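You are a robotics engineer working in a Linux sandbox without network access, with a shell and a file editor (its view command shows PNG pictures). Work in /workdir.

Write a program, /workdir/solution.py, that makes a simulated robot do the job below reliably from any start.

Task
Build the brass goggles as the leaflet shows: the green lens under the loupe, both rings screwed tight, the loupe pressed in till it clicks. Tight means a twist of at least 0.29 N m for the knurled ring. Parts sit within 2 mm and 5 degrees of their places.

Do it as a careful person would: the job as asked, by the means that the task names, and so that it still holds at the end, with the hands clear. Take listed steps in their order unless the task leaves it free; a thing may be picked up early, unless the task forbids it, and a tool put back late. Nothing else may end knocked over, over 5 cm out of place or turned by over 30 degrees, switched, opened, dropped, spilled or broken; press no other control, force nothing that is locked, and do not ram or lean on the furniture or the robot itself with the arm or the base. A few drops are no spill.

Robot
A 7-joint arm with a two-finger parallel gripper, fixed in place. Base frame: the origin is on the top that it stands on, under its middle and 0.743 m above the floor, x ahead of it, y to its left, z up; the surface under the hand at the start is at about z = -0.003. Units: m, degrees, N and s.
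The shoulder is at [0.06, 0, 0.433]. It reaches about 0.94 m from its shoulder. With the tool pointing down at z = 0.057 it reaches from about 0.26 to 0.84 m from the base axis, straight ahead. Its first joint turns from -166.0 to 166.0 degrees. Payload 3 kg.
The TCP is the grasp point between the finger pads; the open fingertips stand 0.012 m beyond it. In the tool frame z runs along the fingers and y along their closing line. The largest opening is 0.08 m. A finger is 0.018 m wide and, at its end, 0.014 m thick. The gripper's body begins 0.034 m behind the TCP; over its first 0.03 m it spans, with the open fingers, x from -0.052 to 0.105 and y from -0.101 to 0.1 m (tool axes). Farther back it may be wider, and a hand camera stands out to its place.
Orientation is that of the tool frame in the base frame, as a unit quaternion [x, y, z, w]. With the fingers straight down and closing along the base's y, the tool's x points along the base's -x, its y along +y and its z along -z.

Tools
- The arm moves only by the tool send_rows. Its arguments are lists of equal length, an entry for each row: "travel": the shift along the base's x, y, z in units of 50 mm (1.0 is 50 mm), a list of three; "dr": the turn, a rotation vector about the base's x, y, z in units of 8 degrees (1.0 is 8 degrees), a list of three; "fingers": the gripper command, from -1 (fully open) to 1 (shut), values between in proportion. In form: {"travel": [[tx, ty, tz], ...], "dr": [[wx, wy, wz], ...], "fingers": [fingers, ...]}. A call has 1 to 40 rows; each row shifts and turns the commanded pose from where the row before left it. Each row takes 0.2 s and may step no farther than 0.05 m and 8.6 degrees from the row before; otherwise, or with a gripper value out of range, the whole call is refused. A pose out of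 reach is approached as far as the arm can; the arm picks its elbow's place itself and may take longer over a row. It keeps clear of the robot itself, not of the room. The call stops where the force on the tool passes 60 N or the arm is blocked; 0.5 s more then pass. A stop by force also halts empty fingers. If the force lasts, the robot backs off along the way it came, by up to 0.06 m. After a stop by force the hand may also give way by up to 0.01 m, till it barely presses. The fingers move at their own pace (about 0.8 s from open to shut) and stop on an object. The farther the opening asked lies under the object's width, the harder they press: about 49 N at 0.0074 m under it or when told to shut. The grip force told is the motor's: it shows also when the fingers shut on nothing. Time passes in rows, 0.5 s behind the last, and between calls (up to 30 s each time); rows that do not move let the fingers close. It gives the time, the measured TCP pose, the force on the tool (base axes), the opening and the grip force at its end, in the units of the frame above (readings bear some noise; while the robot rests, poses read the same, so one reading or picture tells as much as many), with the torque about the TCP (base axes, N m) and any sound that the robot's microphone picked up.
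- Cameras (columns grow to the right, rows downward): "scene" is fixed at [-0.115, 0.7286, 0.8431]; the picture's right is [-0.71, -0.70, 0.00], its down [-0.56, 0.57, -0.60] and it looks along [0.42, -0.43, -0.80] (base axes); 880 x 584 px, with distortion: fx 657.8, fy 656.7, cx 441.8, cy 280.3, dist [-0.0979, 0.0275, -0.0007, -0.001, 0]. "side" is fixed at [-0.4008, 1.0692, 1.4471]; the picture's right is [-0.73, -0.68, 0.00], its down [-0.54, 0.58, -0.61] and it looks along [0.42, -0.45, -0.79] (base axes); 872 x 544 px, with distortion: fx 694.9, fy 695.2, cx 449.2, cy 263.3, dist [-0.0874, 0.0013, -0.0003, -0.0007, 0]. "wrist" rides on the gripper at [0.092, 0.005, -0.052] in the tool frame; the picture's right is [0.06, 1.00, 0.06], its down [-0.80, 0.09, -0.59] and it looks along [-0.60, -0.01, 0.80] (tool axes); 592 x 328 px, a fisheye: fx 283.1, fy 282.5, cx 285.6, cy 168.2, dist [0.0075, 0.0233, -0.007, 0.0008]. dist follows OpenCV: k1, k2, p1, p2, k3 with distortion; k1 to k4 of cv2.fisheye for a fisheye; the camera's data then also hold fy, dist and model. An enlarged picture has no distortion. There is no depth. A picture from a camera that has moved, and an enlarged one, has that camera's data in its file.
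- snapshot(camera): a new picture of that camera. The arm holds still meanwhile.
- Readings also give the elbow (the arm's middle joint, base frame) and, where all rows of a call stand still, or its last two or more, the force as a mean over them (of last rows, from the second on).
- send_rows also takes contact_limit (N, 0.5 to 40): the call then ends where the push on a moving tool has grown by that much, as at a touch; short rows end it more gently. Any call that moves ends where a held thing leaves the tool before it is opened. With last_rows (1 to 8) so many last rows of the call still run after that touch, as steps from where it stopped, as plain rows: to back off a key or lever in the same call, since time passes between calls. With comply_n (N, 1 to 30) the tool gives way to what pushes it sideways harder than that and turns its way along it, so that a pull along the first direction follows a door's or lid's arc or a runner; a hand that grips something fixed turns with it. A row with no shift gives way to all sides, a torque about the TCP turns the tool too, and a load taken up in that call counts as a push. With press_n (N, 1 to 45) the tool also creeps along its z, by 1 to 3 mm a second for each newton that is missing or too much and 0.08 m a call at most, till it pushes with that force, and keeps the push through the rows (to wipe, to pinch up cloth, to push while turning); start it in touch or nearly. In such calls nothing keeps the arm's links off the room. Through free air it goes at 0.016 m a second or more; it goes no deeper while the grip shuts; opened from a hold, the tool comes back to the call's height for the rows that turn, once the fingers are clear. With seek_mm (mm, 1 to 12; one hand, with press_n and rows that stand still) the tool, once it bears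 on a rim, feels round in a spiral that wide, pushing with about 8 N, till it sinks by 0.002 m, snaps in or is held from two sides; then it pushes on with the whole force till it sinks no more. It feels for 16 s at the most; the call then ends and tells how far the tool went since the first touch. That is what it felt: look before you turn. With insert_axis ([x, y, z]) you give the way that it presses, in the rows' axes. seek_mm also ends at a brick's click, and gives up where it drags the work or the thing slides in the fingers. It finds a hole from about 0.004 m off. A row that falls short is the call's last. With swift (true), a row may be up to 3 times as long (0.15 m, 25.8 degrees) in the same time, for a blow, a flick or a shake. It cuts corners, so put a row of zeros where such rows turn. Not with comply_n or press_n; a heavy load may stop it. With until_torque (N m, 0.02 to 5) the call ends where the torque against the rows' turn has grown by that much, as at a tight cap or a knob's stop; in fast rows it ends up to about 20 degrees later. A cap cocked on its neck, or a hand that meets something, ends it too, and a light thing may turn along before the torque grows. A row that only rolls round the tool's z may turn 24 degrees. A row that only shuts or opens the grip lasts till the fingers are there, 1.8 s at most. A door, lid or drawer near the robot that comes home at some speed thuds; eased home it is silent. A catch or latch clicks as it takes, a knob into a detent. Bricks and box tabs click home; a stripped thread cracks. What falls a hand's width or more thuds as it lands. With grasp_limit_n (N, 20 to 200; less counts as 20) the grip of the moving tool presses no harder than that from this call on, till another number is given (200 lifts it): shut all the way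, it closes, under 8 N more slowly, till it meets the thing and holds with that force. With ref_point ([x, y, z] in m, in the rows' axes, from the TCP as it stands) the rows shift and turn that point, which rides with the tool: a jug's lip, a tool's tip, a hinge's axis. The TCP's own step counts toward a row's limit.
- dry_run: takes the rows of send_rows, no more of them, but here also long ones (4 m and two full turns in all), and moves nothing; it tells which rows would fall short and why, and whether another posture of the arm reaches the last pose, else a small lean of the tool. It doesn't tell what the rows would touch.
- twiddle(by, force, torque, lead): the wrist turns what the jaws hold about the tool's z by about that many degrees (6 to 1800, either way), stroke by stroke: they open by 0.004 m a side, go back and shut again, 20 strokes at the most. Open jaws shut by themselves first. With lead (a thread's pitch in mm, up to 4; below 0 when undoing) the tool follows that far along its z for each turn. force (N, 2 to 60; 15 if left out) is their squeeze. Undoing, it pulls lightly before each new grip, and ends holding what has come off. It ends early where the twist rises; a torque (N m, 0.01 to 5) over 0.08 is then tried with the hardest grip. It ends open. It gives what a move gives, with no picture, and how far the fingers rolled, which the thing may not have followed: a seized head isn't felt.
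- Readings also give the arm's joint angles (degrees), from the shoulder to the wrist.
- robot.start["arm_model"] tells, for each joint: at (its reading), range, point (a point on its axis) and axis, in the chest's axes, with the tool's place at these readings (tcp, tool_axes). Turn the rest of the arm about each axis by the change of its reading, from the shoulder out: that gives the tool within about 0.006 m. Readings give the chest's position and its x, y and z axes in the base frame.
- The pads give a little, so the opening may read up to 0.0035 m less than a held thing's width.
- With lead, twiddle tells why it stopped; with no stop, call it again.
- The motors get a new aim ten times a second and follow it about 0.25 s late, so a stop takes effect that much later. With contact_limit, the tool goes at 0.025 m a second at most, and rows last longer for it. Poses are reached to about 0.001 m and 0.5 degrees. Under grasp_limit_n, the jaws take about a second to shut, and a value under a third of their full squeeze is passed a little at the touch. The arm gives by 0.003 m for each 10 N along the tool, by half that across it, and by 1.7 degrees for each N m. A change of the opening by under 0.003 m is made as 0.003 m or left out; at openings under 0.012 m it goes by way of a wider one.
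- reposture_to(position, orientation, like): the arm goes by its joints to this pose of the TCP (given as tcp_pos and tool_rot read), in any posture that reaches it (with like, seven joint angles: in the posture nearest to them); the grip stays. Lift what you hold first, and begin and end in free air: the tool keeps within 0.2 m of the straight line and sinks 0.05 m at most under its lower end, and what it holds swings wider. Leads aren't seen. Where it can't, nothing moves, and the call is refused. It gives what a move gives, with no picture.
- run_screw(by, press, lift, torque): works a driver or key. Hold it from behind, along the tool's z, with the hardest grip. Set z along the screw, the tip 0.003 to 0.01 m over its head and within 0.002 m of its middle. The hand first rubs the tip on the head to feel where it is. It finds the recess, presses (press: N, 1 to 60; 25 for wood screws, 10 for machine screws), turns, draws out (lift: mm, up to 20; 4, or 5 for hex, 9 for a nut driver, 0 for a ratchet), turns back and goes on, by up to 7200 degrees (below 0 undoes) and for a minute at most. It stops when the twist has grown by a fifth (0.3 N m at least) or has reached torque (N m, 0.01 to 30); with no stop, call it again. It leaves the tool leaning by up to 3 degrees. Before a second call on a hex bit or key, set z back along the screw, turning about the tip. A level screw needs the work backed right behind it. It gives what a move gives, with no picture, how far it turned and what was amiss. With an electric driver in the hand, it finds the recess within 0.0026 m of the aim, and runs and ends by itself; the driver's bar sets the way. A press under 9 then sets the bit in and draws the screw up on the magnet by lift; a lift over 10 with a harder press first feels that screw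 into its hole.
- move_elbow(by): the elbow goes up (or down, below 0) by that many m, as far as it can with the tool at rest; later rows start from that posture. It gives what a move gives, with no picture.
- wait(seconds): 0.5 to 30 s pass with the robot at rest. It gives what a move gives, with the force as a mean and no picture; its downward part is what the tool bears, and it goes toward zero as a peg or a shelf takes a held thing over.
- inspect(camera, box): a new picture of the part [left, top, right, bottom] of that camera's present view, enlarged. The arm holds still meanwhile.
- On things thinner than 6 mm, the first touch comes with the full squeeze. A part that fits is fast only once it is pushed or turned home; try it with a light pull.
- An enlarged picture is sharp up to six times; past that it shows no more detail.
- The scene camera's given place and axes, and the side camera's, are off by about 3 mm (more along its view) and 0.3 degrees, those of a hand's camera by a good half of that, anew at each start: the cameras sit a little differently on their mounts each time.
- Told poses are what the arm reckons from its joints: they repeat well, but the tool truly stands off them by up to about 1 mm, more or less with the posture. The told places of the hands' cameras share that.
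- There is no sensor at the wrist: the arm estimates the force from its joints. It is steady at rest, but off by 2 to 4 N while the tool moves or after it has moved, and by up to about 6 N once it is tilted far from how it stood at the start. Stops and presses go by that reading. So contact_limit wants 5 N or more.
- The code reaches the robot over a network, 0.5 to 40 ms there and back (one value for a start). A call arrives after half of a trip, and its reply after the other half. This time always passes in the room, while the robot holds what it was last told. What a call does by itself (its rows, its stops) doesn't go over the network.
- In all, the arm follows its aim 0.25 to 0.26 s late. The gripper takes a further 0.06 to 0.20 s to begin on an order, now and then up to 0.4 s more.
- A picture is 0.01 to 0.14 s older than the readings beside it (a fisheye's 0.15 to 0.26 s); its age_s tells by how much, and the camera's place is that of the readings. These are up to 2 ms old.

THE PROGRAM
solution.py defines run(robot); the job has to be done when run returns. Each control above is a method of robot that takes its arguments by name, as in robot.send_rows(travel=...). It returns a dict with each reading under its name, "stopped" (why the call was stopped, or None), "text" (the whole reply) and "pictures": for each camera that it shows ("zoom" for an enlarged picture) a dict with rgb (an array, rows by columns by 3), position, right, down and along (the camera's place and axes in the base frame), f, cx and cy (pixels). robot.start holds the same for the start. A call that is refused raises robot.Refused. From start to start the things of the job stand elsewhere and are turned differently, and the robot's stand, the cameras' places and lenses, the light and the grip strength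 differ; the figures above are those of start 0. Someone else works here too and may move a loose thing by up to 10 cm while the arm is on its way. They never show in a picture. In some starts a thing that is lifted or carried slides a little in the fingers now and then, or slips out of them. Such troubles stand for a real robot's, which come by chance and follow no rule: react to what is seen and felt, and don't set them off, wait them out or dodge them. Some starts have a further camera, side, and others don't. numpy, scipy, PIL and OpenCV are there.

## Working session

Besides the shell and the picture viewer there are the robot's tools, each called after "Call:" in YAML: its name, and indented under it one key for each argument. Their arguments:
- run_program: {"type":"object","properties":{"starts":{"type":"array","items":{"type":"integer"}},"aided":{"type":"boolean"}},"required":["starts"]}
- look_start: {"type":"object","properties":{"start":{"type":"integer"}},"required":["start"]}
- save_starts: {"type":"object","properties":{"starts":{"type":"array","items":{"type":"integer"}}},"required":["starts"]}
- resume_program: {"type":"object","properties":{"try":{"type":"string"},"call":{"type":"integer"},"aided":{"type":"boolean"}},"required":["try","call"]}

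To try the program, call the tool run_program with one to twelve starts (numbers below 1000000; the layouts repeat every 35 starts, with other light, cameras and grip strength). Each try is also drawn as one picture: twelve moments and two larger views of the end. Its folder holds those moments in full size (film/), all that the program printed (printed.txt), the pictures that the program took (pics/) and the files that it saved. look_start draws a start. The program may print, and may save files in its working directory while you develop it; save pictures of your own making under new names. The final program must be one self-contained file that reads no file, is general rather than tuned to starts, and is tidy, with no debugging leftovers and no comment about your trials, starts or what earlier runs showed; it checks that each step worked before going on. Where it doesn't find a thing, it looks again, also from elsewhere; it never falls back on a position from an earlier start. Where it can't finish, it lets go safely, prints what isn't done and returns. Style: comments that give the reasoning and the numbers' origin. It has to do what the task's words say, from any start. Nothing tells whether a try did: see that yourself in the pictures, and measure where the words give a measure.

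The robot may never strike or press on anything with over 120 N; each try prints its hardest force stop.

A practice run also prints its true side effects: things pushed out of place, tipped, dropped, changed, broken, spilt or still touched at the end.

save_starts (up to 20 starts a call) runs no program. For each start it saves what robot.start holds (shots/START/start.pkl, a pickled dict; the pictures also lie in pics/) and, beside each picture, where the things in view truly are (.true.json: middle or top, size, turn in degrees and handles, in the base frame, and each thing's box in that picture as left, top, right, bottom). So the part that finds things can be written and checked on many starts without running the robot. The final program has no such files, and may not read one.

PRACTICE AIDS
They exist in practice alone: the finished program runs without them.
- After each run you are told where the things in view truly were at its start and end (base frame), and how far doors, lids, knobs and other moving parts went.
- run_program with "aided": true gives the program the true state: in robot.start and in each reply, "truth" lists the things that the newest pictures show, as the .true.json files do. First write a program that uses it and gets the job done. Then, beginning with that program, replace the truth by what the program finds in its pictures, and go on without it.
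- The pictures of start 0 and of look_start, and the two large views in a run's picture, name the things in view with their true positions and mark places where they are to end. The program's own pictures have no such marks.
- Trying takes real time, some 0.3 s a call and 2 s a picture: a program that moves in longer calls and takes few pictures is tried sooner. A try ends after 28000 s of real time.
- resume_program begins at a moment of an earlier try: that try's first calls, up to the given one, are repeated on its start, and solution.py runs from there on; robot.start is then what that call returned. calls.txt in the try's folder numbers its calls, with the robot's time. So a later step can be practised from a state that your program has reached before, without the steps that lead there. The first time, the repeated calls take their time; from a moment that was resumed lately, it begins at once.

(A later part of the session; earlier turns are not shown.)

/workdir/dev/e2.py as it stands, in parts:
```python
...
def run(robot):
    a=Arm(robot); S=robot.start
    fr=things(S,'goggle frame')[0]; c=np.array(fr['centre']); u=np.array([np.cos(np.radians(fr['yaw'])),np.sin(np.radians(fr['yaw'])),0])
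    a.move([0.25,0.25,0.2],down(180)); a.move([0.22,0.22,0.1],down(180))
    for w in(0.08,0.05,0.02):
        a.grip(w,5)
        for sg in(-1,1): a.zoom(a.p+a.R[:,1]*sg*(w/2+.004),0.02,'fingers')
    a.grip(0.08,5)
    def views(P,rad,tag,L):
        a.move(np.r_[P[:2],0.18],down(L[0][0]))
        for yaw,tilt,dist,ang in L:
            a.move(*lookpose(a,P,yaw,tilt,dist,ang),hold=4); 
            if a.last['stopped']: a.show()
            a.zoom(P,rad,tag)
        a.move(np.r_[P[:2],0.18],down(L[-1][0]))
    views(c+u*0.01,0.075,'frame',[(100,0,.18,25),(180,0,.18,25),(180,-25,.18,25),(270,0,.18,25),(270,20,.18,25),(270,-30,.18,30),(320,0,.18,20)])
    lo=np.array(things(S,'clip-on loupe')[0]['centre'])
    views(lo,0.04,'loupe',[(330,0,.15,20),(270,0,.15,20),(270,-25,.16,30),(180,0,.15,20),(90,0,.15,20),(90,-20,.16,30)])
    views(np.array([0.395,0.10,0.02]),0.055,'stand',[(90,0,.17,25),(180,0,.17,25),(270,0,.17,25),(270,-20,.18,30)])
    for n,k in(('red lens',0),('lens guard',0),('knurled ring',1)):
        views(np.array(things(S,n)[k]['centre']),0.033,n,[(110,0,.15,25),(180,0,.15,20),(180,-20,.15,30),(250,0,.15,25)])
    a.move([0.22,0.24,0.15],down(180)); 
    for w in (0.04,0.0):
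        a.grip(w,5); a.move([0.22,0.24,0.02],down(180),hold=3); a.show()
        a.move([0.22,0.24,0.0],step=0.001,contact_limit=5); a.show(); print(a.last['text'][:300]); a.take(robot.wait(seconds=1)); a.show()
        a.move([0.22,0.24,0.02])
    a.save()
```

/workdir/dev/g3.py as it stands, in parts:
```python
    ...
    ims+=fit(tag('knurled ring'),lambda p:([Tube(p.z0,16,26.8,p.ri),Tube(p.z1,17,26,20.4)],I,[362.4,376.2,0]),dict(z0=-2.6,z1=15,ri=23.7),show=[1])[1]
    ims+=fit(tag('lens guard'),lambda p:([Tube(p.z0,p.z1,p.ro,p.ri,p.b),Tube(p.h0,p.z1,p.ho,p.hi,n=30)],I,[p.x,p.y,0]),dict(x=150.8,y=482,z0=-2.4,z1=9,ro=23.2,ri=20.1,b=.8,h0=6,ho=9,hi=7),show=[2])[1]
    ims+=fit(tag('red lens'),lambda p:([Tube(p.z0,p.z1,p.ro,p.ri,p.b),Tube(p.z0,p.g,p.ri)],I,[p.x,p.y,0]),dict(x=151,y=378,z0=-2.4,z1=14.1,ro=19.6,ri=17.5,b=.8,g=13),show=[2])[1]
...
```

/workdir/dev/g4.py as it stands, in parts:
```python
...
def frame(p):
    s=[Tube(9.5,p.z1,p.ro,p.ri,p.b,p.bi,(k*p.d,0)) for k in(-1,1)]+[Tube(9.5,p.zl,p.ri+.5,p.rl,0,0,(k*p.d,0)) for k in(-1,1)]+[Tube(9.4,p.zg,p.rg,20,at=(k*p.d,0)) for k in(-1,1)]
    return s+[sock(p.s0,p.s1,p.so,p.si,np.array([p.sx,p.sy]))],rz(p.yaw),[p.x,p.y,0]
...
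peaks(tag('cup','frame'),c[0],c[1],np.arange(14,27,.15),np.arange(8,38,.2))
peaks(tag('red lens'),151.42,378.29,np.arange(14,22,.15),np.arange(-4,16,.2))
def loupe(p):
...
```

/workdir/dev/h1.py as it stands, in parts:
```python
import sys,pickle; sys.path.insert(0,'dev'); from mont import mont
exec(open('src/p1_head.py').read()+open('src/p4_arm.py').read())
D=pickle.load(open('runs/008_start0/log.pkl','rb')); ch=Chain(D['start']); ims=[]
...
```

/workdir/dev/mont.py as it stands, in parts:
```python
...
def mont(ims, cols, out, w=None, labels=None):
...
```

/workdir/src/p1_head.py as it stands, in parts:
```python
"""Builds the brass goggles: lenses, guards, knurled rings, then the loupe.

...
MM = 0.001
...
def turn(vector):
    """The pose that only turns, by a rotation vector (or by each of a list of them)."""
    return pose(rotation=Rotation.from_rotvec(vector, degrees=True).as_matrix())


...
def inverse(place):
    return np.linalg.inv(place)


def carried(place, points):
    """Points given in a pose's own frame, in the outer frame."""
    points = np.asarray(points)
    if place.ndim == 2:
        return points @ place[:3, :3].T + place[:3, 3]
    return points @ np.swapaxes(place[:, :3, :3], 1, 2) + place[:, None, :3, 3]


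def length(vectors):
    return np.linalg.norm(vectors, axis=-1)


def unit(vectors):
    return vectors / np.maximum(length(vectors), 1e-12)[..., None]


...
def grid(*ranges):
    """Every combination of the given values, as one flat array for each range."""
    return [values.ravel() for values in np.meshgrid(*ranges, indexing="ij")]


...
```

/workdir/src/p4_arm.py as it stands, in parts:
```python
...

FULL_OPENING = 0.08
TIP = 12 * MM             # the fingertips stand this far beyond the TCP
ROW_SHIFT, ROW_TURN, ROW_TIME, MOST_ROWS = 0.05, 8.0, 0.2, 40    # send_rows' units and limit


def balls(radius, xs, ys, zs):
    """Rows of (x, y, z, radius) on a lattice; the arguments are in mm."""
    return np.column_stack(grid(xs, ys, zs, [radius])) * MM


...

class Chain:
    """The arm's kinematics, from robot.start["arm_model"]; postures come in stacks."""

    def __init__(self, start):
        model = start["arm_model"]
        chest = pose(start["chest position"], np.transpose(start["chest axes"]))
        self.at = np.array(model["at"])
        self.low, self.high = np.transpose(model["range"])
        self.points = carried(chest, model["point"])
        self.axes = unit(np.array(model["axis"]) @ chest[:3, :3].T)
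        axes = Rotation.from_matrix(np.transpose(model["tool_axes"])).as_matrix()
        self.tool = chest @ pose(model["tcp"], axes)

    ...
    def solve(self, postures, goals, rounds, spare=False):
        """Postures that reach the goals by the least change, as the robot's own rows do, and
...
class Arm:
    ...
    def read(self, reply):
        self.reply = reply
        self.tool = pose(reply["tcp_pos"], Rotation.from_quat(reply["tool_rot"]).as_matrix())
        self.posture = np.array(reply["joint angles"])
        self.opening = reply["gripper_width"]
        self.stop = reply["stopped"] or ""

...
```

View /workdir/my/o.png

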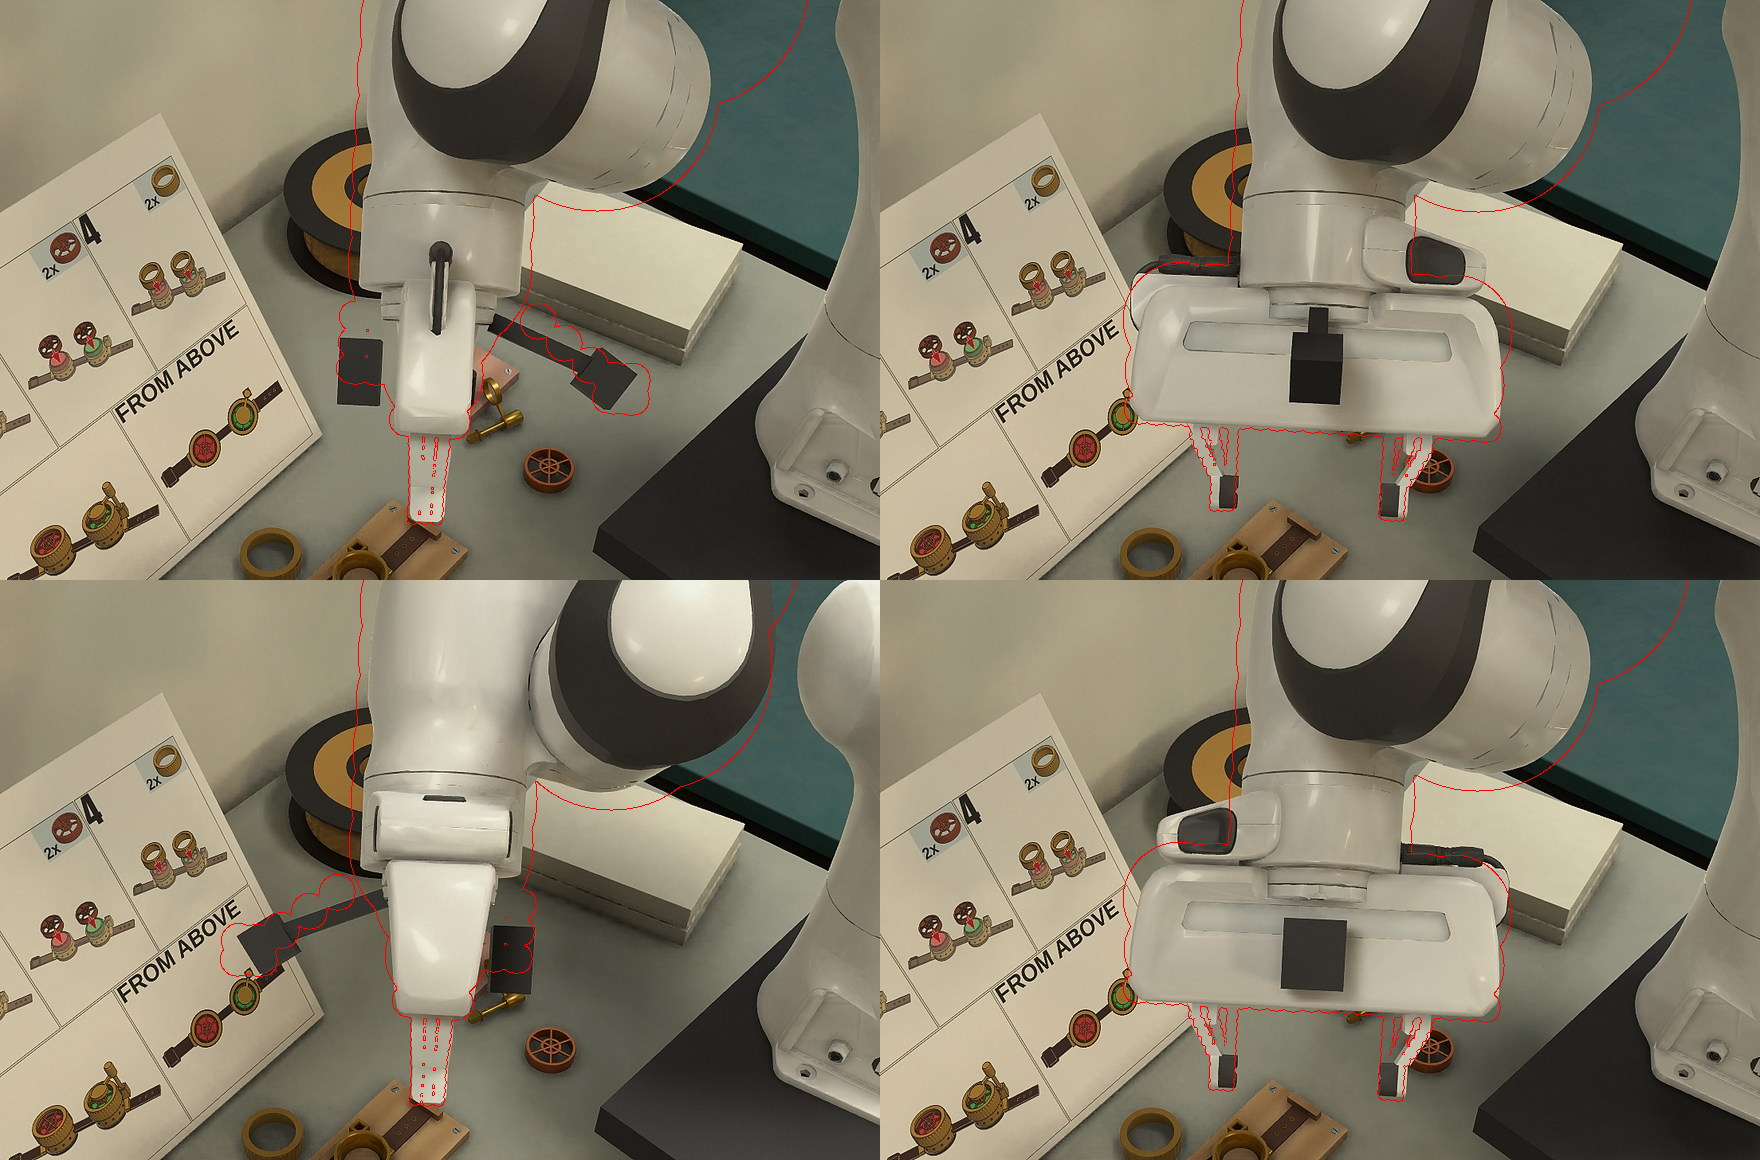

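View /workdir/my/o2.png

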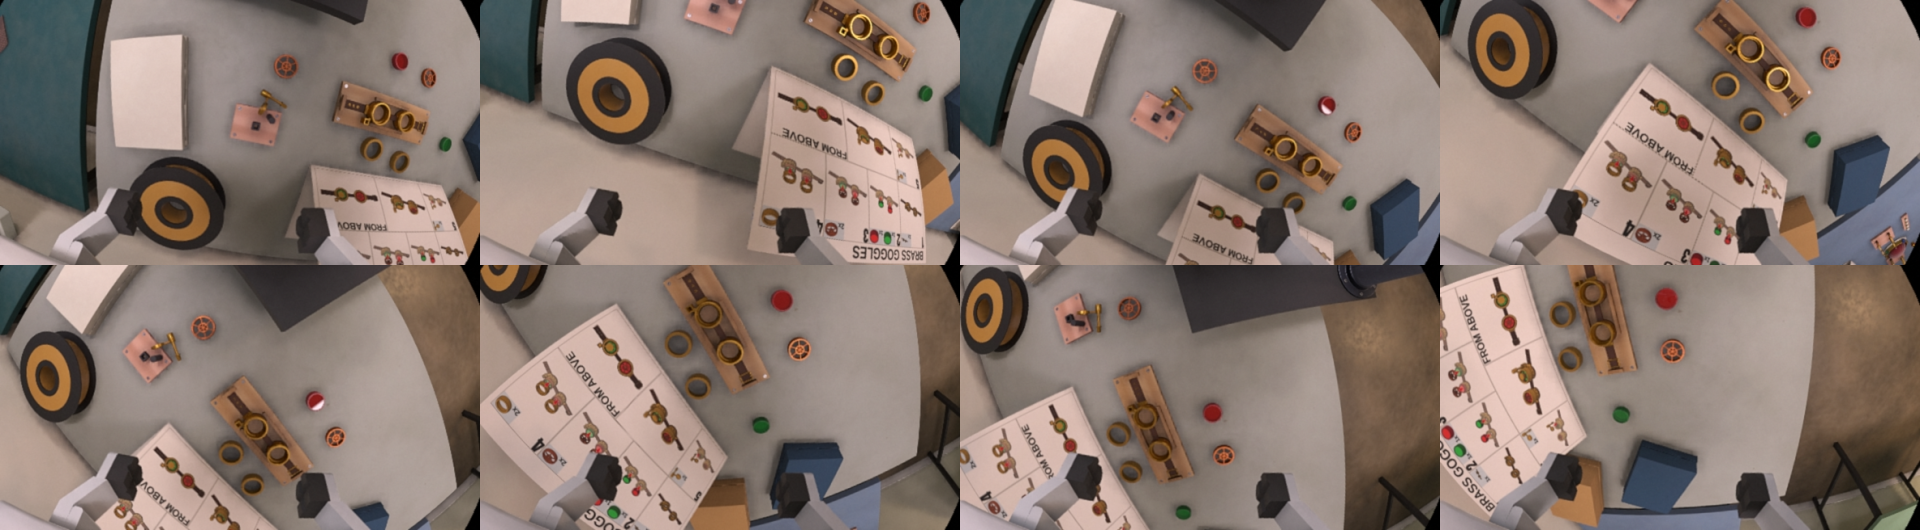

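```bash
cd /workdir; python3 - <<'E'
s=open('src/p4_arm.py').read()
a=s.index('def balls('); b=s.index('class Chain')
s=s[:a]+s[b:]
s=s.replace('''FULL_OPENING = 0.08
TIP = 12 * MM             # the fingertips stand this far beyond the TCP
''','')
open('src/p4_arm.py','w').write(s)
E
cat > src/p2_shapes.py <<'E'

# ---------------------------------------------------------------------------------------
# Shapes. Their figures are in mm, measured in enlarged pictures, for a kit of size 1; all
# the pieces of one kit share a size, which is read off the goggle frame.
# ---------------------------------------------------------------------------------------

# An edge is a list of samples (point, direction, radius). A radius other than 0 marks the
# flank of a rod, which shows that far to one side of its axis from wherever it is seen.

def circle(radius, z, count, at=(0, 0)):
    angles = np.linspace(0, 2 * np.pi, count, endpoint=False)
    cos, sin, nil = np.cos(angles), np.sin(angles), np.zeros(count)
    return np.c_[at[0] + radius * cos, at[1] + radius * sin, nil + z, -sin, cos, nil, nil]


def segment(start, end, count, radius=0):
    run = np.subtract(end, start)
    points = start + np.outer((np.arange(count) + 0.5) / count, run)
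    return np.c_[points, np.tile(np.r_[unit(run), radius], (count, 1))]


def flanks(radius, low, high, count, at=(0, 0)):
    return np.vstack([segment((*at, low), (*at, high), count, side * radius) for side in (-1, 1)])


def corners(half, z, at=(0, 0), angle=0):
    signs = np.array([(1, 1), (-1, 1), (-1, -1), (1, -1)])
    return carried(pose((*at, z)) @ turn(angle * Z), np.c_[signs * half, np.zeros(4)])


def rectangle(half, z, count, at=(0, 0), angle=0):
    ends = corners(half, z, at, angle)
    return np.vstack([segment(ends[k - 1], ends[k], count) for k in range(4)])


class Tube:
    """An upright cylinder, hollow if it has a bore; `bevel` and `mouth` chamfer its top."""

    def __init__(self, low, high, radius, bore=0, at=(0, 0), bevel=0, mouth=0):
        self.figures = low, high, radius, bore, at, bevel, mouth
        rims = {(radius, low), (radius, high - bevel), (radius - bevel, high)}
        if bore:
            rims |= {(bore, low), (bore, high - mouth), (bore + mouth, high)}
        self.edges = np.vstack([circle(r, z, int(8 + 2.5 * r), at) for r, z in sorted(rims)]
                               + [flanks(radius, low, high - bevel, int(high - low) + 1, at)])

    def distance(self, points):
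        low, high, radius, bore, at, bevel, mouth = self.figures
        r, z = length(points[..., :2] - at), points[..., 2]
        across = np.maximum(r - radius, bore - r) if bore else r - radius
        chamfer = np.maximum(r - radius + bevel, bore - r + mouth if bore else -np.inf) + z - high
        return np.maximum(prism_distance(across, z, low, high), chamfer / np.sqrt(2))


class Block:
    """An upright box, turned by `angle`; with a hole it is a square socket."""

    def __init__(self, low, high, half, at=(0, 0), angle=0, hole=0):
        self.figures = low, high, np.array(half), at, turn(angle * Z)[:2, :2], hole
        uprights = zip(corners(half, low, at, angle), corners(half, high, at, angle))
        count = int(min(6 + max(half), 30))
        edges = [rectangle(half, z, count, at, angle) for z in (low, high)]
        edges += [segment(*ends, int(min(high - low, 8)) + 1) for ends in uprights]
        self.edges = np.vstack(edges + [rectangle(hole, high, count, at, angle)] * bool(hole))

    def distance(self, points):
        low, high, half, at, axes, hole = self.figures
        local = np.abs((points[..., :2] - at) @ axes)
        across = prism_distance(local[..., 0] - half[0], local[..., 1], -half[1], half[1])
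        if hole:
            across = np.maximum(across, hole - local.max(-1))
        return prism_distance(across, points[..., 2], low, high)


def prism_distance(across, z, low, high):
    """Signed distance from a prism, given the signed distance from its footprint."""
    along = np.maximum(low - z, z - high)
    outside = np.hypot(np.maximum(across, 0), np.maximum(along, 0))
    return outside + np.minimum(np.maximum(across, along), 0)


class Shape:
    """Solids, a few bold edges by which to search for them, and the height of their middle."""

    def __init__(self, name, middle, solids, outline):
        self.name, self.middle, self.solids = name, middle, solids
        self.outline = np.vstack(outline)
        self.edges = np.vstack([solid.edges for solid in solids])
        self.reach = length(self.edges[:, :3]).max()


class Thing:
    """A shape of some size at some pose."""

    def __init__(self, shape, place, size):
        self.shape, self.pose, self.size = shape, place, size
        self.scale = size * MM
        self.middle = self.point(0, 0, shape.middle)

    def at(self, place):
        return Thing(self.shape, place, self.size)

    def point(self, *local):
        return carried(self.pose, np.multiply(local, self.scale))

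    def local(self, points):
        return carried(inverse(self.pose), points) / self.scale

    def distance(self, points):
        local = self.local(points)
        return self.scale * np.min([solid.distance(local) for solid in self.shape.solids], 0)


def lens_shape(name):
    solids = [Tube(1, 16, 19, bore=16.4, bevel=1), Tube(0, 15.2, 16.4)]
    return Shape(name, 8, solids, [circle(18.7, 15.3, 24), flanks(19, 2, 14, 3)])


# The round parts stand on z = 0.
RED_LENS, GREEN_LENS = lens_shape("red lens"), lens_shape("green lens")
GUARD = Shape("lens guard", 5.5,
              [Tube(0, 11, 22.45, bore=19.45, bevel=0.6), Tube(8.5, 11, 9, bore=6.9)],
              [circle(22.3, 10.6, 20), circle(19.45, 11, 20), flanks(22.45, 1, 10, 2)])
RING = Shape("knurled ring", 9.5,
             [Tube(0, 17.5, 26, bore=23.6), Tube(16.5, 19, 25.25, bore=19.75)],
             [circle(25.6, 18.5, 20), circle(19.75, 19, 20), flanks(26, 2, 16, 3)])
RADIUS = {RED_LENS: 19, GREEN_LENS: 19, GUARD: 22.45, RING: 26}

# The loupe stands on the tip of its square peg and holds its lens out along x.
LOUPE_LENGTH, KNOB_RADIUS, PEG_LENGTH = 57.5, 6.25, 10.5
LOUPE = Shape("loupe", 36,
              [Tube(39.2, LOUPE_LENGTH, KNOB_RADIUS, bevel=0.8),           # knob
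               Tube(12, 39.2, 2.5),                                        # stem
               Block(PEG_LENGTH, 12, (4.3, 4.3), angle=45),                # collar
               Block(0.7, PEG_LENGTH, (2.95, 2.95), angle=45),             # peg
               Block(41, 43.5, (6.5, 1.9), at=(12.3, 0)),                  # arm
               Tube(39.6, 44.6, 12.9, bore=10.9, at=(31.1, 0))],           # rim of the lens
              [flanks(KNOB_RADIUS, 40, 57, 4), flanks(2.5, 13, 39, 6), flanks(3.4, 1, 10, 2),
               circle(12.9, 39.6, 12, at=(31.1, 0)), circle(12.9, 44.6, 12, at=(31.1, 0))])

# The frame lies in its jig, whose board is 12 thick; z = 0 is the bench, x runs along the strap.
CUP_SPACING, CUP_TOP, SOCKET_AT, SOCKET_TOP = 38, 38, (61.45, 23.45), 27.8
CUPS = [(CUP_SPACING, 0), (-CUP_SPACING, 0)]       # the first is the one beside the socket
BOARD_HALF = (128, 41)
FRAME = Shape("goggle frame", 28,
              [Tube(30, CUP_TOP, 22.5, bore=19.3, at=cup, mouth=0.85) for cup in CUPS]
              + [Tube(13, 30, 22.5, bore=16.8, at=cup) for cup in CUPS]
              + [Block(12.6, SOCKET_TOP, (6.1, 6.1), at=SOCKET_AT, hole=3.6)],
              [circle(radius, CUP_TOP, 16, cup) for cup in CUPS for radius in (19.8, 22.5)]
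              + [rectangle(BOARD_HALF, 12, 5)]
              + [rectangle(half, SOCKET_TOP, 2, SOCKET_AT) for half in (3.4, 6.1)])
JIG = Shape("jig", 10, [Block(0, 12, BOARD_HALF), Block(12, 20, (48, 31)),      # board, rails,
                        Block(12, 20, (124, 15)), Block(12, 25, (68, 10))],     # strap, lugs
            [rectangle(BOARD_HALF, 12, 5)])

# The loupe's stand: a plate with a square socket in its middle and a post under the lens.
STAND_HALF, STAND_SOCKET_TOP, POST_AT = (43.6, 33.7), 23.8, (-22, -22)
STAND = Shape("loupe stand", 20,
              [Block(0, 12.2, STAND_HALF), Block(12.2, STAND_SOCKET_TOP, (7.3, 7.3), hole=4.3),
               Tube(12.2, 52.1, 6, at=POST_AT)],
              [rectangle(STAND_HALF, 12.2, 5), rectangle(7.3, STAND_SOCKET_TOP, 3),
               circle(6, 52.1, 8, POST_AT), flanks(6, 14, 50, 4, POST_AT)])

# A finger's black pad about its own middle, which lies PAD_HALF beyond half the opening.
FULL_OPENING, TIP, PAD_HALF = 0.08, 12 * MM, 4.72
PAD = Shape("pad", 0, [Block(-5.6, 9.6, (8.85, PAD_HALF))], [rectangle((8.85, PAD_HALF), -5.6, 4)])


def balls(radius, xs, ys, zs):
    """Rows of (x, y, z, radius) on a lattice."""
    return np.column_stack(grid(xs, ys, zs, [radius])) * MM


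def finger_balls(opening):
    """Balls that fill both fingers, in the tool frame: 18 wide and 14 thick along the pad,
    flaring to 21 by 27 at the root."""
    layers = []
    for z in np.linspace(9, -34, 10):
        flare = np.clip((-5 - z) / 25, 0, 1)
        ys = opening / 2 / MM + np.linspace(3, 11 + 13 * flare, 3)
        layers.append(balls(3, np.linspace(-1, 1, 3) * (6 + 1.5 * flare), np.r_[ys, -ys], [z]))
    return np.vstack(layers)


def hand_balls(camera):
    """Balls that fill the rest of the hand, given the camera's place in the tool frame."""
    x, y, z = camera / MM
    return np.vstack(
        [balls(8, [-11, 0, 11], np.linspace(-94, 94, 21), [-42]),       # body
         balls(23, [0], np.linspace(-80, 80, 11), [-64]),
         balls(30, [0], np.linspace(-75, 75, 9), [-92]),
         balls(8, [-45, -34], [-9, 9], [-56, -68, -80]),                # box on its back
         balls(19, [x - 1], [y - 7, y + 7], [z - 11]),                  # camera
         balls(27, [0], [-62, 62], [-130]),                             # handle and cable
         balls(50, [0], [0], np.linspace(-130, -280, 7))]               # wrist
        + [balls(9, [x - back], [y], [z - 12 - 0.45 * back]) for back in (24, 36, 48)])  # stalk

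E
cat > src/p3_vision.py <<'E'

# ---------------------------------------------------------------------------------------
# Seeing
# ---------------------------------------------------------------------------------------

def camera_pose(picture):
    axes = np.transpose([picture["right"], picture["down"], picture["along"]])
    return pose(picture["position"], Rotation.from_matrix(axes).as_matrix())


def sample(image, pixels):
    """The image's values at (column, row) positions; 0 outside it."""
    flat = np.nan_to_num(pixels).clip(-9, 9999).reshape(-1, 2).astype(np.float32)
    table = np.pad(flat, ((0, 1024 - len(flat) % 1024), (0, 0))).reshape(-1, 1024, 2)
    values = cv2.remap(image, table, None, cv2.INTER_LINEAR)     # remap wants a 2-D table
    values = values.reshape((-1,) + image.shape[2:])[:len(flat)]
    return values.reshape(pixels.shape[:-1] + image.shape[2:])


class Camera:
    """The hand camera: its fisheye lens, its told place on the tool, and that place's error."""

    def __init__(self, picture, tool):
        self.lens = picture
        self.size = np.array(picture["rgb"].shape[1::-1])
        self.mount = inverse(tool) @ camera_pose(picture)
        self.error = pose()
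        self.hand = hand_balls(self.mount[:3, 3])

    def pixels(self, rays):
        """Where rays, given in the camera's frame, show in a plain picture."""
        lens = self.lens
        angle = np.arctan2(length(rays[..., :2]), rays[..., 2])
        angle = angle * np.polyval(np.r_[lens["dist"][::-1], 1], angle ** 2)
        return (unit(rays[..., :2]) * angle[..., None] * (lens["f"], lens["fy"])
                + (lens["cx"], lens["cy"]))

    def straightened(self, picture):
        """A plain picture as a pinhole camera would have taken it."""
        half = (self.size * (0.75, 0.8)).astype(int)
        columns, rows = np.meshgrid(np.arange(-half[0], half[0]), np.arange(-half[1], half[1]))
        source = self.pixels(np.dstack([columns, rows, np.full(rows.shape, picture["f"])]))
        rgb = cv2.remap(picture["rgb"], source.astype(np.float32), None, cv2.INTER_CUBIC,
                        borderMode=cv2.BORDER_REPLICATE)
        covered = ((source > 1) & (source < self.size - 2)).all(-1)
        return dict(picture, rgb=rgb, cx=half[0], cy=half[1], covered=covered)

    def box(self, tool, point, radius):
        """The part of the plain picture that shows a ball."""
        centre = carried(inverse(tool @ self.mount), point)
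        around = unit(np.column_stack(grid(*[(-1, 0, 1)] * 3)).astype(float))
        pixels = self.pixels(centre + radius * around)
        low = np.clip(pixels.min(0), 0, self.size - 40)
        return np.r_[low, np.clip(pixels.max(0), low + 40, self.size)].astype(int).tolist()


class View:
    """A pinhole picture of the hand camera, with the hand itself masked out."""

    def __init__(self, camera, picture, opening):
        self.camera, self.told, self.opening = camera, camera_pose(picture), opening
        self.tool = self.told @ inverse(camera.mount)
        self.focal, self.centre = picture["f"], np.array([picture["cx"], picture["cy"]])
        self.rgb = picture["rgb"].astype(np.float32)
        self.smooth = cv2.GaussianBlur(self.rgb, (0, 0), 0.8)
        self.valid = picture.get("covered", np.ones(self.rgb.shape[:2])).astype(np.float32)
        hand = np.vstack([finger_balls(opening), camera.hand[camera.hand[:, 2] > -45 * MM]])
        centres = carried(self.tool, hand[:, :3])
        depths = carried(inverse(self.pose), centres)[:, 2]
        for pixel, radius in zip(self.project(centres), (hand[:, 3] + MM) * self.focal / depths):
            cv2.circle(self.valid, tuple(int(value) for value in pixel), int(radius) + 1, 0, -1)
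        self.fields = {}

    @property
    def pose(self):
        return self.told @ self.camera.error

    def project(self, points):
        local = carried(inverse(self.pose), points)
        return self.focal * local[..., :2] / np.maximum(local[..., 2:], MM) + self.centre

    def rays(self, pixels):
        flat = (pixels - self.centre) / self.focal
        return unit(np.c_[flat, np.ones(len(flat))]) @ self.pose[:3, :3].T

    def pixels_per_metre(self, point):
        return self.focal / max(carried(inverse(self.pose), point)[2], 0.03)

    def sees(self, points):
        return sample(self.valid, self.project(points)) > 0.99

    def on_surface(self, points, directions, radii):
        """Edge samples with the rods' flanks moved to where this view has them."""
        sideways = unit(np.cross(directions, points - self.pose[:3, 3]))
        return points + radii[..., None] * sideways

    def edge_field(self, blur):
        """Each pixel's edge as a vector at twice the edge's angle, so that light-to-dark and
        dark-to-light agree. Its length nears 1 for any clear edge, however strong."""
        blur = max(round(blur), 0.7)
        if blur not in self.fields:
            image = cv2.GaussianBlur(np.sqrt(self.rgb), (0, 0), blur)
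            down, right = np.gradient(image, axis=(0, 1))
            field = np.dstack([(down ** 2 - right ** 2).sum(-1), -2 * (down * right).sum(-1)])
            faint = (0.35 / (blur + 0.7)) ** 2           # a step of about 10 grey levels
            self.fields[blur] = field * (self.valid / (length(field) + faint))[..., None]
        return self.fields[blur]


def outline_scores(views, outline, places, size, slack):
    """How well an outline lies on edges of the views at each pose: 1 at best, about 0 by
    chance. An edge within `slack` of the outline still counts."""
    scores = []
    for batch in np.array_split(places, len(places) * len(outline) // 200000 + 1):
        scale = np.broadcast_to(size * MM, len(batch))[:, None]
        points = carried(batch, outline[:, :3] * scale[..., None])
        directions = outline[:, 3:6] @ np.swapaxes(batch[:, :3, :3], 1, 2)
        total, seen = np.zeros((2, len(batch)))
        for view in views:
            shown = view.sees(points.mean(1))
            if not shown.any():
                continue
            along = directions[shown]
            surface = view.on_surface(points[shown], along, outline[:, 6] * scale[shown])
            pixels = view.project(surface)
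            x, y = np.moveaxis(unit(view.project(surface + MM * along) - pixels), -1, 0)
            blur = 0.6 * slack * view.pixels_per_metre(surface.mean((0, 1)))
            field = sample(view.edge_field(blur), pixels)
            total[shown] += (field[..., 0] * (x * x - y * y) + field[..., 1] * 2 * x * y).mean(1)
            seen[shown] += sample(view.valid, pixels).mean(1)
        scores.append(total / np.maximum(seen, min(len(views), 3) * 0.8))
    return np.concatenate(scores)


def nudged(thing, changes):
    """The thing's pose shifted along, and turned about, base axes through its middle."""
    middle = thing.middle
    return pose(middle + changes[..., :3]) @ turn(changes[..., 3:6]) @ pose(-middle) @ thing.pose


def freedom(across=0.0, up=0.0, tilt=0.0, spin=0.0, size=0.0):
    """How far a guess may be off: mm across and up, degrees of tilt and spin, share of size."""
    return np.array([across * MM, across * MM, up * MM, tilt, tilt, spin, size])


def polish(views, thing, spread, slack, rounds=6, tries=300):
    """Improves a rough guess by random trials that narrow down; gives (score, thing)."""
    random = np.random.default_rng(0)
    for narrowing in 0.65 ** np.arange(rounds):
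        changes = random.normal(size=(tries, 7)) * spread * narrowing
        changes[0] = 0
        places, sizes = nudged(thing, changes), thing.size * (1 + changes[:, 6])
        scores = outline_scores(views, thing.shape.outline, places, sizes,
                                slack * max(narrowing, 0.4))
        thing = Thing(thing.shape, places[scores.argmax()], sizes[scores.argmax()])
    return scores.max(), thing


def visible_edges(view, thing, others):
    """The thing's edge points that this view shows, their pixels and the normals there."""
    edges = thing.shape.edges
    directions = edges[:, 3:6] @ thing.pose[:3, :3].T
    points = view.on_surface(carried(thing.pose, edges[:, :3] * thing.scale), directions,
                             edges[:, 6] * thing.scale)
    steps = np.r_[0, 0.3, 0.6, 1:12, 12:70:2] * MM
    paths = points[:, None] + steps[:, None] * unit(view.pose[:3, 3] - points)[:, None]
    shown = np.ones(len(points), bool) if thing.shape is PAD else view.sees(points)
    for blocker in (thing, *others):
        shown[shown] = blocker.distance(paths[shown]).min(1) > -0.08 * MM
    points, pixels = points[shown], view.project(points[shown])
    along = unit(view.project(points + MM * directions[shown]) - pixels)
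    return points, pixels, along[:, ::-1] * (1, -1)


class Match:
    """For each visible edge point of a thing, the nearest clear edge in a view."""

    def __init__(self, view, thing, others, slack):
        points, pixels, self.normals = visible_edges(view, thing, others)
        self.view, self.local = view, thing.local(points)
        self.zoom = view.pixels_per_metre(thing.middle)
        window = max(slack * self.zoom, 2.5)
        offsets = np.arange(-window - 1.5, window + 1.6, 0.5)
        across = pixels[:, None] + offsets[:, None] * self.normals[:, None]
        along = (self.normals[:, ::-1] * (1, -1))[:, None]
        profile = np.mean([sample(view.smooth, across + k * along) for k in (-1.5, 0, 1.5)], 0)
        step = length(profile[:, 4:] - profile[:, :-4])
        peak = (step[:, 1:-1] >= step[:, 2:]) & (step[:, 1:-1] >= step[:, :-2])
        contrast = step[:, 1:-1] / (profile[:, 3:-3].mean(-1) + 20)
        clear = peak * contrast ** 2 / (contrast ** 2 + 0.06 ** 2)
        best = (clear * np.exp(-(offsets[3:-3] / window) ** 2)).argmax(1)
        self.targets = pixels + offsets[3:-3][best, None] * self.normals
        self.weights = clear[np.arange(len(best)), best]

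    def misses(self, thing):
        """How far off its matched edge each point of the thing lies."""
        pixels = self.view.project(carried(thing.pose, self.local * thing.scale))
        return ((pixels - self.targets) * self.normals).sum(1) / self.zoom


def settle(pairs_for, spread, slack, others=()):
    """Finds the changes at which the (view, thing) pairs of pairs_for(changes) lie on their
    edges: robust least squares, in a window that narrows from `slack` to a third of a mm.
    Gives the changes and the share of edge points that found an edge."""
    free = np.diag(spread)[spread > 0]
    amounts = np.zeros(len(free))
    for window in np.r_[np.geomspace(slack, 0.35 * MM, 7), 0.35 * MM]:
        matches = [Match(view, thing, others, window) for view, thing in pairs_for(amounts @ free)]
        clear = np.concatenate([match.weights for match in matches])

        def misses(trial):
            pairs = zip(matches, pairs_for(trial @ free))
            return np.concatenate([match.misses(thing) for match, (_, thing) in pairs])

        noise = max(window / 4, 0.1 * MM)
        now = misses(amounts)
        slopes = np.array([misses(amounts + step) - now for step in np.eye(len(free)) / 100]) * 100
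        change = np.zeros(len(free))
        for _ in range(4):
            # Neighbouring points err alike, so that about ten of them count as one.
            weights = clear / (noise ** 2 + (now + change @ slopes) ** 2) / 10
            change = -np.linalg.solve(slopes * weights @ slopes.T + np.eye(len(free)),
                                      slopes * weights @ now + amounts)
        amounts = amounts + change
    found = (clear > 0.4) & (np.abs(misses(amounts)) < 0.25 * MM)
    return amounts @ free, found.sum() / max(len(found), 40)


def changed(thing, changes):
    return Thing(thing.shape, nudged(thing, changes), thing.size * (1 + changes[6]))


def fit(views, thing, spread, slack=1.5 * MM, others=()):
    """Lays a good guess exactly on its edges; gives (share of edges found, thing)."""
    changes, share = settle(lambda trial: [(view, changed(thing, trial)) for view in views],
                            spread, slack, others)
    return share, changed(thing, changes)


def calibrate(camera, pad_views, frame_views, frame):
    """Finds the camera's error on its bracket together with the frame's pose and size. The
    pads, whose place on the tool is known, fix its shift; the frame's views fix its turn."""
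    pads = [(view, Thing(PAD, view.tool @ pose(side * (view.opening / 2 + PAD_HALF * MM) * Y), 1))
            for view, side in zip(pad_views, (-1, 1))]
    before = camera.error

    def pairs_for(trial):
        camera.error = before @ pose(trial[7:10]) @ turn(trial[10:])
        return pads + [(view, changed(frame, trial)) for view in frame_views]

    # The stated error is a good half of 3 mm (more along the view) and of 0.3 degrees.
    spread = np.r_[freedom(2, 2, 0, 2, 0.03), 1.7 * MM, 1.7 * MM, 3 * MM, 0.2, 0.2, 0.2]
    changes, share = settle(pairs_for, spread, (1.5 if frame_views else 5) * MM)
    pairs_for(changes)
    return share, changed(frame, changes)


def edge_cloud(views):
    """Points in space on the edges of whatever stands on the bench. Each edge pixel is tried
    at every distance along its ray against the neighbouring views; a point is kept if two
    more views come to the same place by themselves."""
    images = [np.log(view.smooth + 20) for view in views]
    clouds = []
    for view, image in zip(views, images):
        rows, columns = np.nonzero(cv2.Canny(view.smooth.astype(np.uint8), 25, 50)
                                   * cv2.erode(view.valid, np.ones((9, 9))))
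        pixels = np.c_[columns, rows][::len(rows) // 3000 + 1].astype(float)
        pixels = pixels[view.rays(pixels)[:, 2] < -0.25]
        field = sample(view.edge_field(1), pixels)
        angle = np.arctan2(field[:, 1], field[:, 0]) / 2
        trio = [pixels + k * np.c_[-np.sin(angle), np.cos(angle)] for k in (-2, 0, 2)]
        rays = np.stack([view.rays(each) for each in trio], 1).astype(np.float32)
        own = np.stack([sample(image, each) for each in trio], 1)[:, None]
        own -= own.mean((2, 3), keepdims=True)
        eye = view.pose[:3, 3]
        farthest = np.minimum((eye[2] + 0.04) / -rays[:, 1, 2], 1.2)
        ranges = 1 / np.linspace(1 / 0.2, 1 / farthest, 150).T
        points = eye + ranges[..., None, None] * rays[:, None]
        tolerance = 0.5 * np.abs(own[:, :, 0] - own[:, :, 2]).mean(-1) * 0.6 + 0.01
        votes = np.zeros(ranges.shape)
        nearest = np.argsort([length(other.pose[:3, 3] - eye) for other in views])[1:6]
        for index in nearest:
            there = views[index].project(points)
            seen = sample(images[index], there)
            unlike = np.abs(seen - seen.mean((2, 3), keepdims=True) - own).mean((2, 3))
            votes += (1 - unlike / tolerance).clip(0) * sample(views[index].valid, there[:, :, 1])
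        clouds.append(points[np.arange(len(points)), votes.argmax(1), 1][votes.max(1) > 0.9])
    trees = [cKDTree(cloud) for cloud in clouds]
    points = np.vstack(clouds)
    return points[sum(tree.query(points)[0] < 5 * MM for tree in trees) >= 3]


class Plan:
    """The bench's colours seen from straight above, merged from several views."""
    CELL = 2 * MM

    def __init__(self, views, centre, radius):
        steps = np.arange(-radius, radius, self.CELL)
        self.points = centre + np.column_stack(grid(steps, steps, [0])).reshape(len(steps), -1, 3)
        layers = []
        for view in views:
            pixels = view.project(self.points)
            colour = np.log(sample(view.smooth, pixels) + 10)
            tint = np.dstack([colour[..., 0] - colour[..., 1], colour[..., 1] - colour[..., 2]])
            sight = unit(self.points - view.pose[:3, 3])
            shown = (sample(view.valid, pixels) > 0.99) & (sight[..., 2] < -0.55)
            layers.append(np.where(shown[..., None], tint, np.inf))
        layers = np.sort(layers, 0)
        self.count = np.isfinite(layers[..., 0]).sum(0)
        middles = np.stack([(self.count - 1).clip(0) // 2, self.count // 2])[..., None]
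        tint = np.take_along_axis(layers, middles, 0).mean(0)
        # Most of what shows is the grey bench, which gives the light's and the camera's cast.
        shown = self.count > 0
        self.tint = np.where(shown[..., None], tint - np.median(tint[shown], 0), 0)
        self.coloured = length(self.tint) > 0.15

E
cat > dev/lib.py <<'E'
import sys,pickle,glob,time,json
sys.path.insert(0,'/workdir/dev'); from mont import mont
for _f in sorted(glob.glob('/workdir/src/p*.py')): exec(compile(open(_f).read(),_f,'exec'))
np.set_printoptions(suppress=True,precision=3,linewidth=170)
def load(d):
    D=pickle.load(open(d+'/log.pkl','rb')); S=D['start']
    cam=Camera(S['pictures']['wrist'],pose(S['tcp_pos'],Rotation.from_quat(S['tool_rot']).as_matrix()))
    tr={}
    for l in D['log']:
        for t in l.get('truth') or []: tr[(t['name'],tuple(t['centre']))]=t
    return D,cam,list(tr.values())
def mkview(cam,l): return View(cam,cam.straightened(l['pic']) if 'dist' in l['pic'] else l['pic'],l['w'])
def draw(view,things,others=()):
    im=view.rgb[:,:,::-1].astype(np.uint8).copy(); im[view.valid<.5]=im[view.valid<.5]*.7
    for t in things:
        for u in visible_edges(view,t,others)[1]: cv2.circle(im,(int(u[0]*16),int(u[1]*16)),14,(255,255,0),-1,cv2.LINE_AA,4)
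    return im
E
cat > dev/s1.py <<'E'
exec(open('dev/lib.py').read())
ims=[]
for s in sys.argv[1:]:
    D,cam,tr=load(f'runs/008_start{s}'); t0=time.time()
    vs=[mkview(cam,l) for l in D['log'] if l['tag']=='survey']; t1=time.time()
    cl=edge_cloud(vs); t2=time.time()
    c=np.mean([v.tool[:3,3] for v in vs],0)*[1.2,1.2,0]+[0,0,.008]
    pl=Plan(vs,c,.66); print(s,len(cl),t1-t0,t2-t1,time.time()-t2)
    t=pl.tint; im=(np.exp(np.dstack([-t[...,1],0*t[...,0],t[...,0]]))*110).clip(0,255).astype(np.uint8); im[pl.count<2]//=2; im[cv2.Canny(pl.coloured.astype(np.uint8)*255,50,100)>0]=0
    im2=np.zeros_like(im); ij=((cl[:,:2]-pl.points[0,0,:2])/pl.CELL).astype(int); col=cv2.applyColorMap((np.sqrt((cl[:,2]+.02).clip(0)/.32)*255).clip(0,255).astype(np.uint8),cv2.COLORMAP_TURBO)[:,0]
    for k in np.argsort(cl[:,2]): cv2.circle(im2,(int(ij[k,1]),int(ij[k,0])),1,col[k].tolist(),-1)
    ims.append(np.vstack([im,im2]))
mont(ims,3,'my/o.png')
E
python3 dev/s1.py 0 16 31
```

```text
0 11687 0.9106802940368652 7.983821392059326 0.5557577610015869
16 7792 0.7181868553161621 7.37858510017395 0.5446062088012695
31 7439 0.7397580146789551 7.716595649719238 0.537482738494873
```

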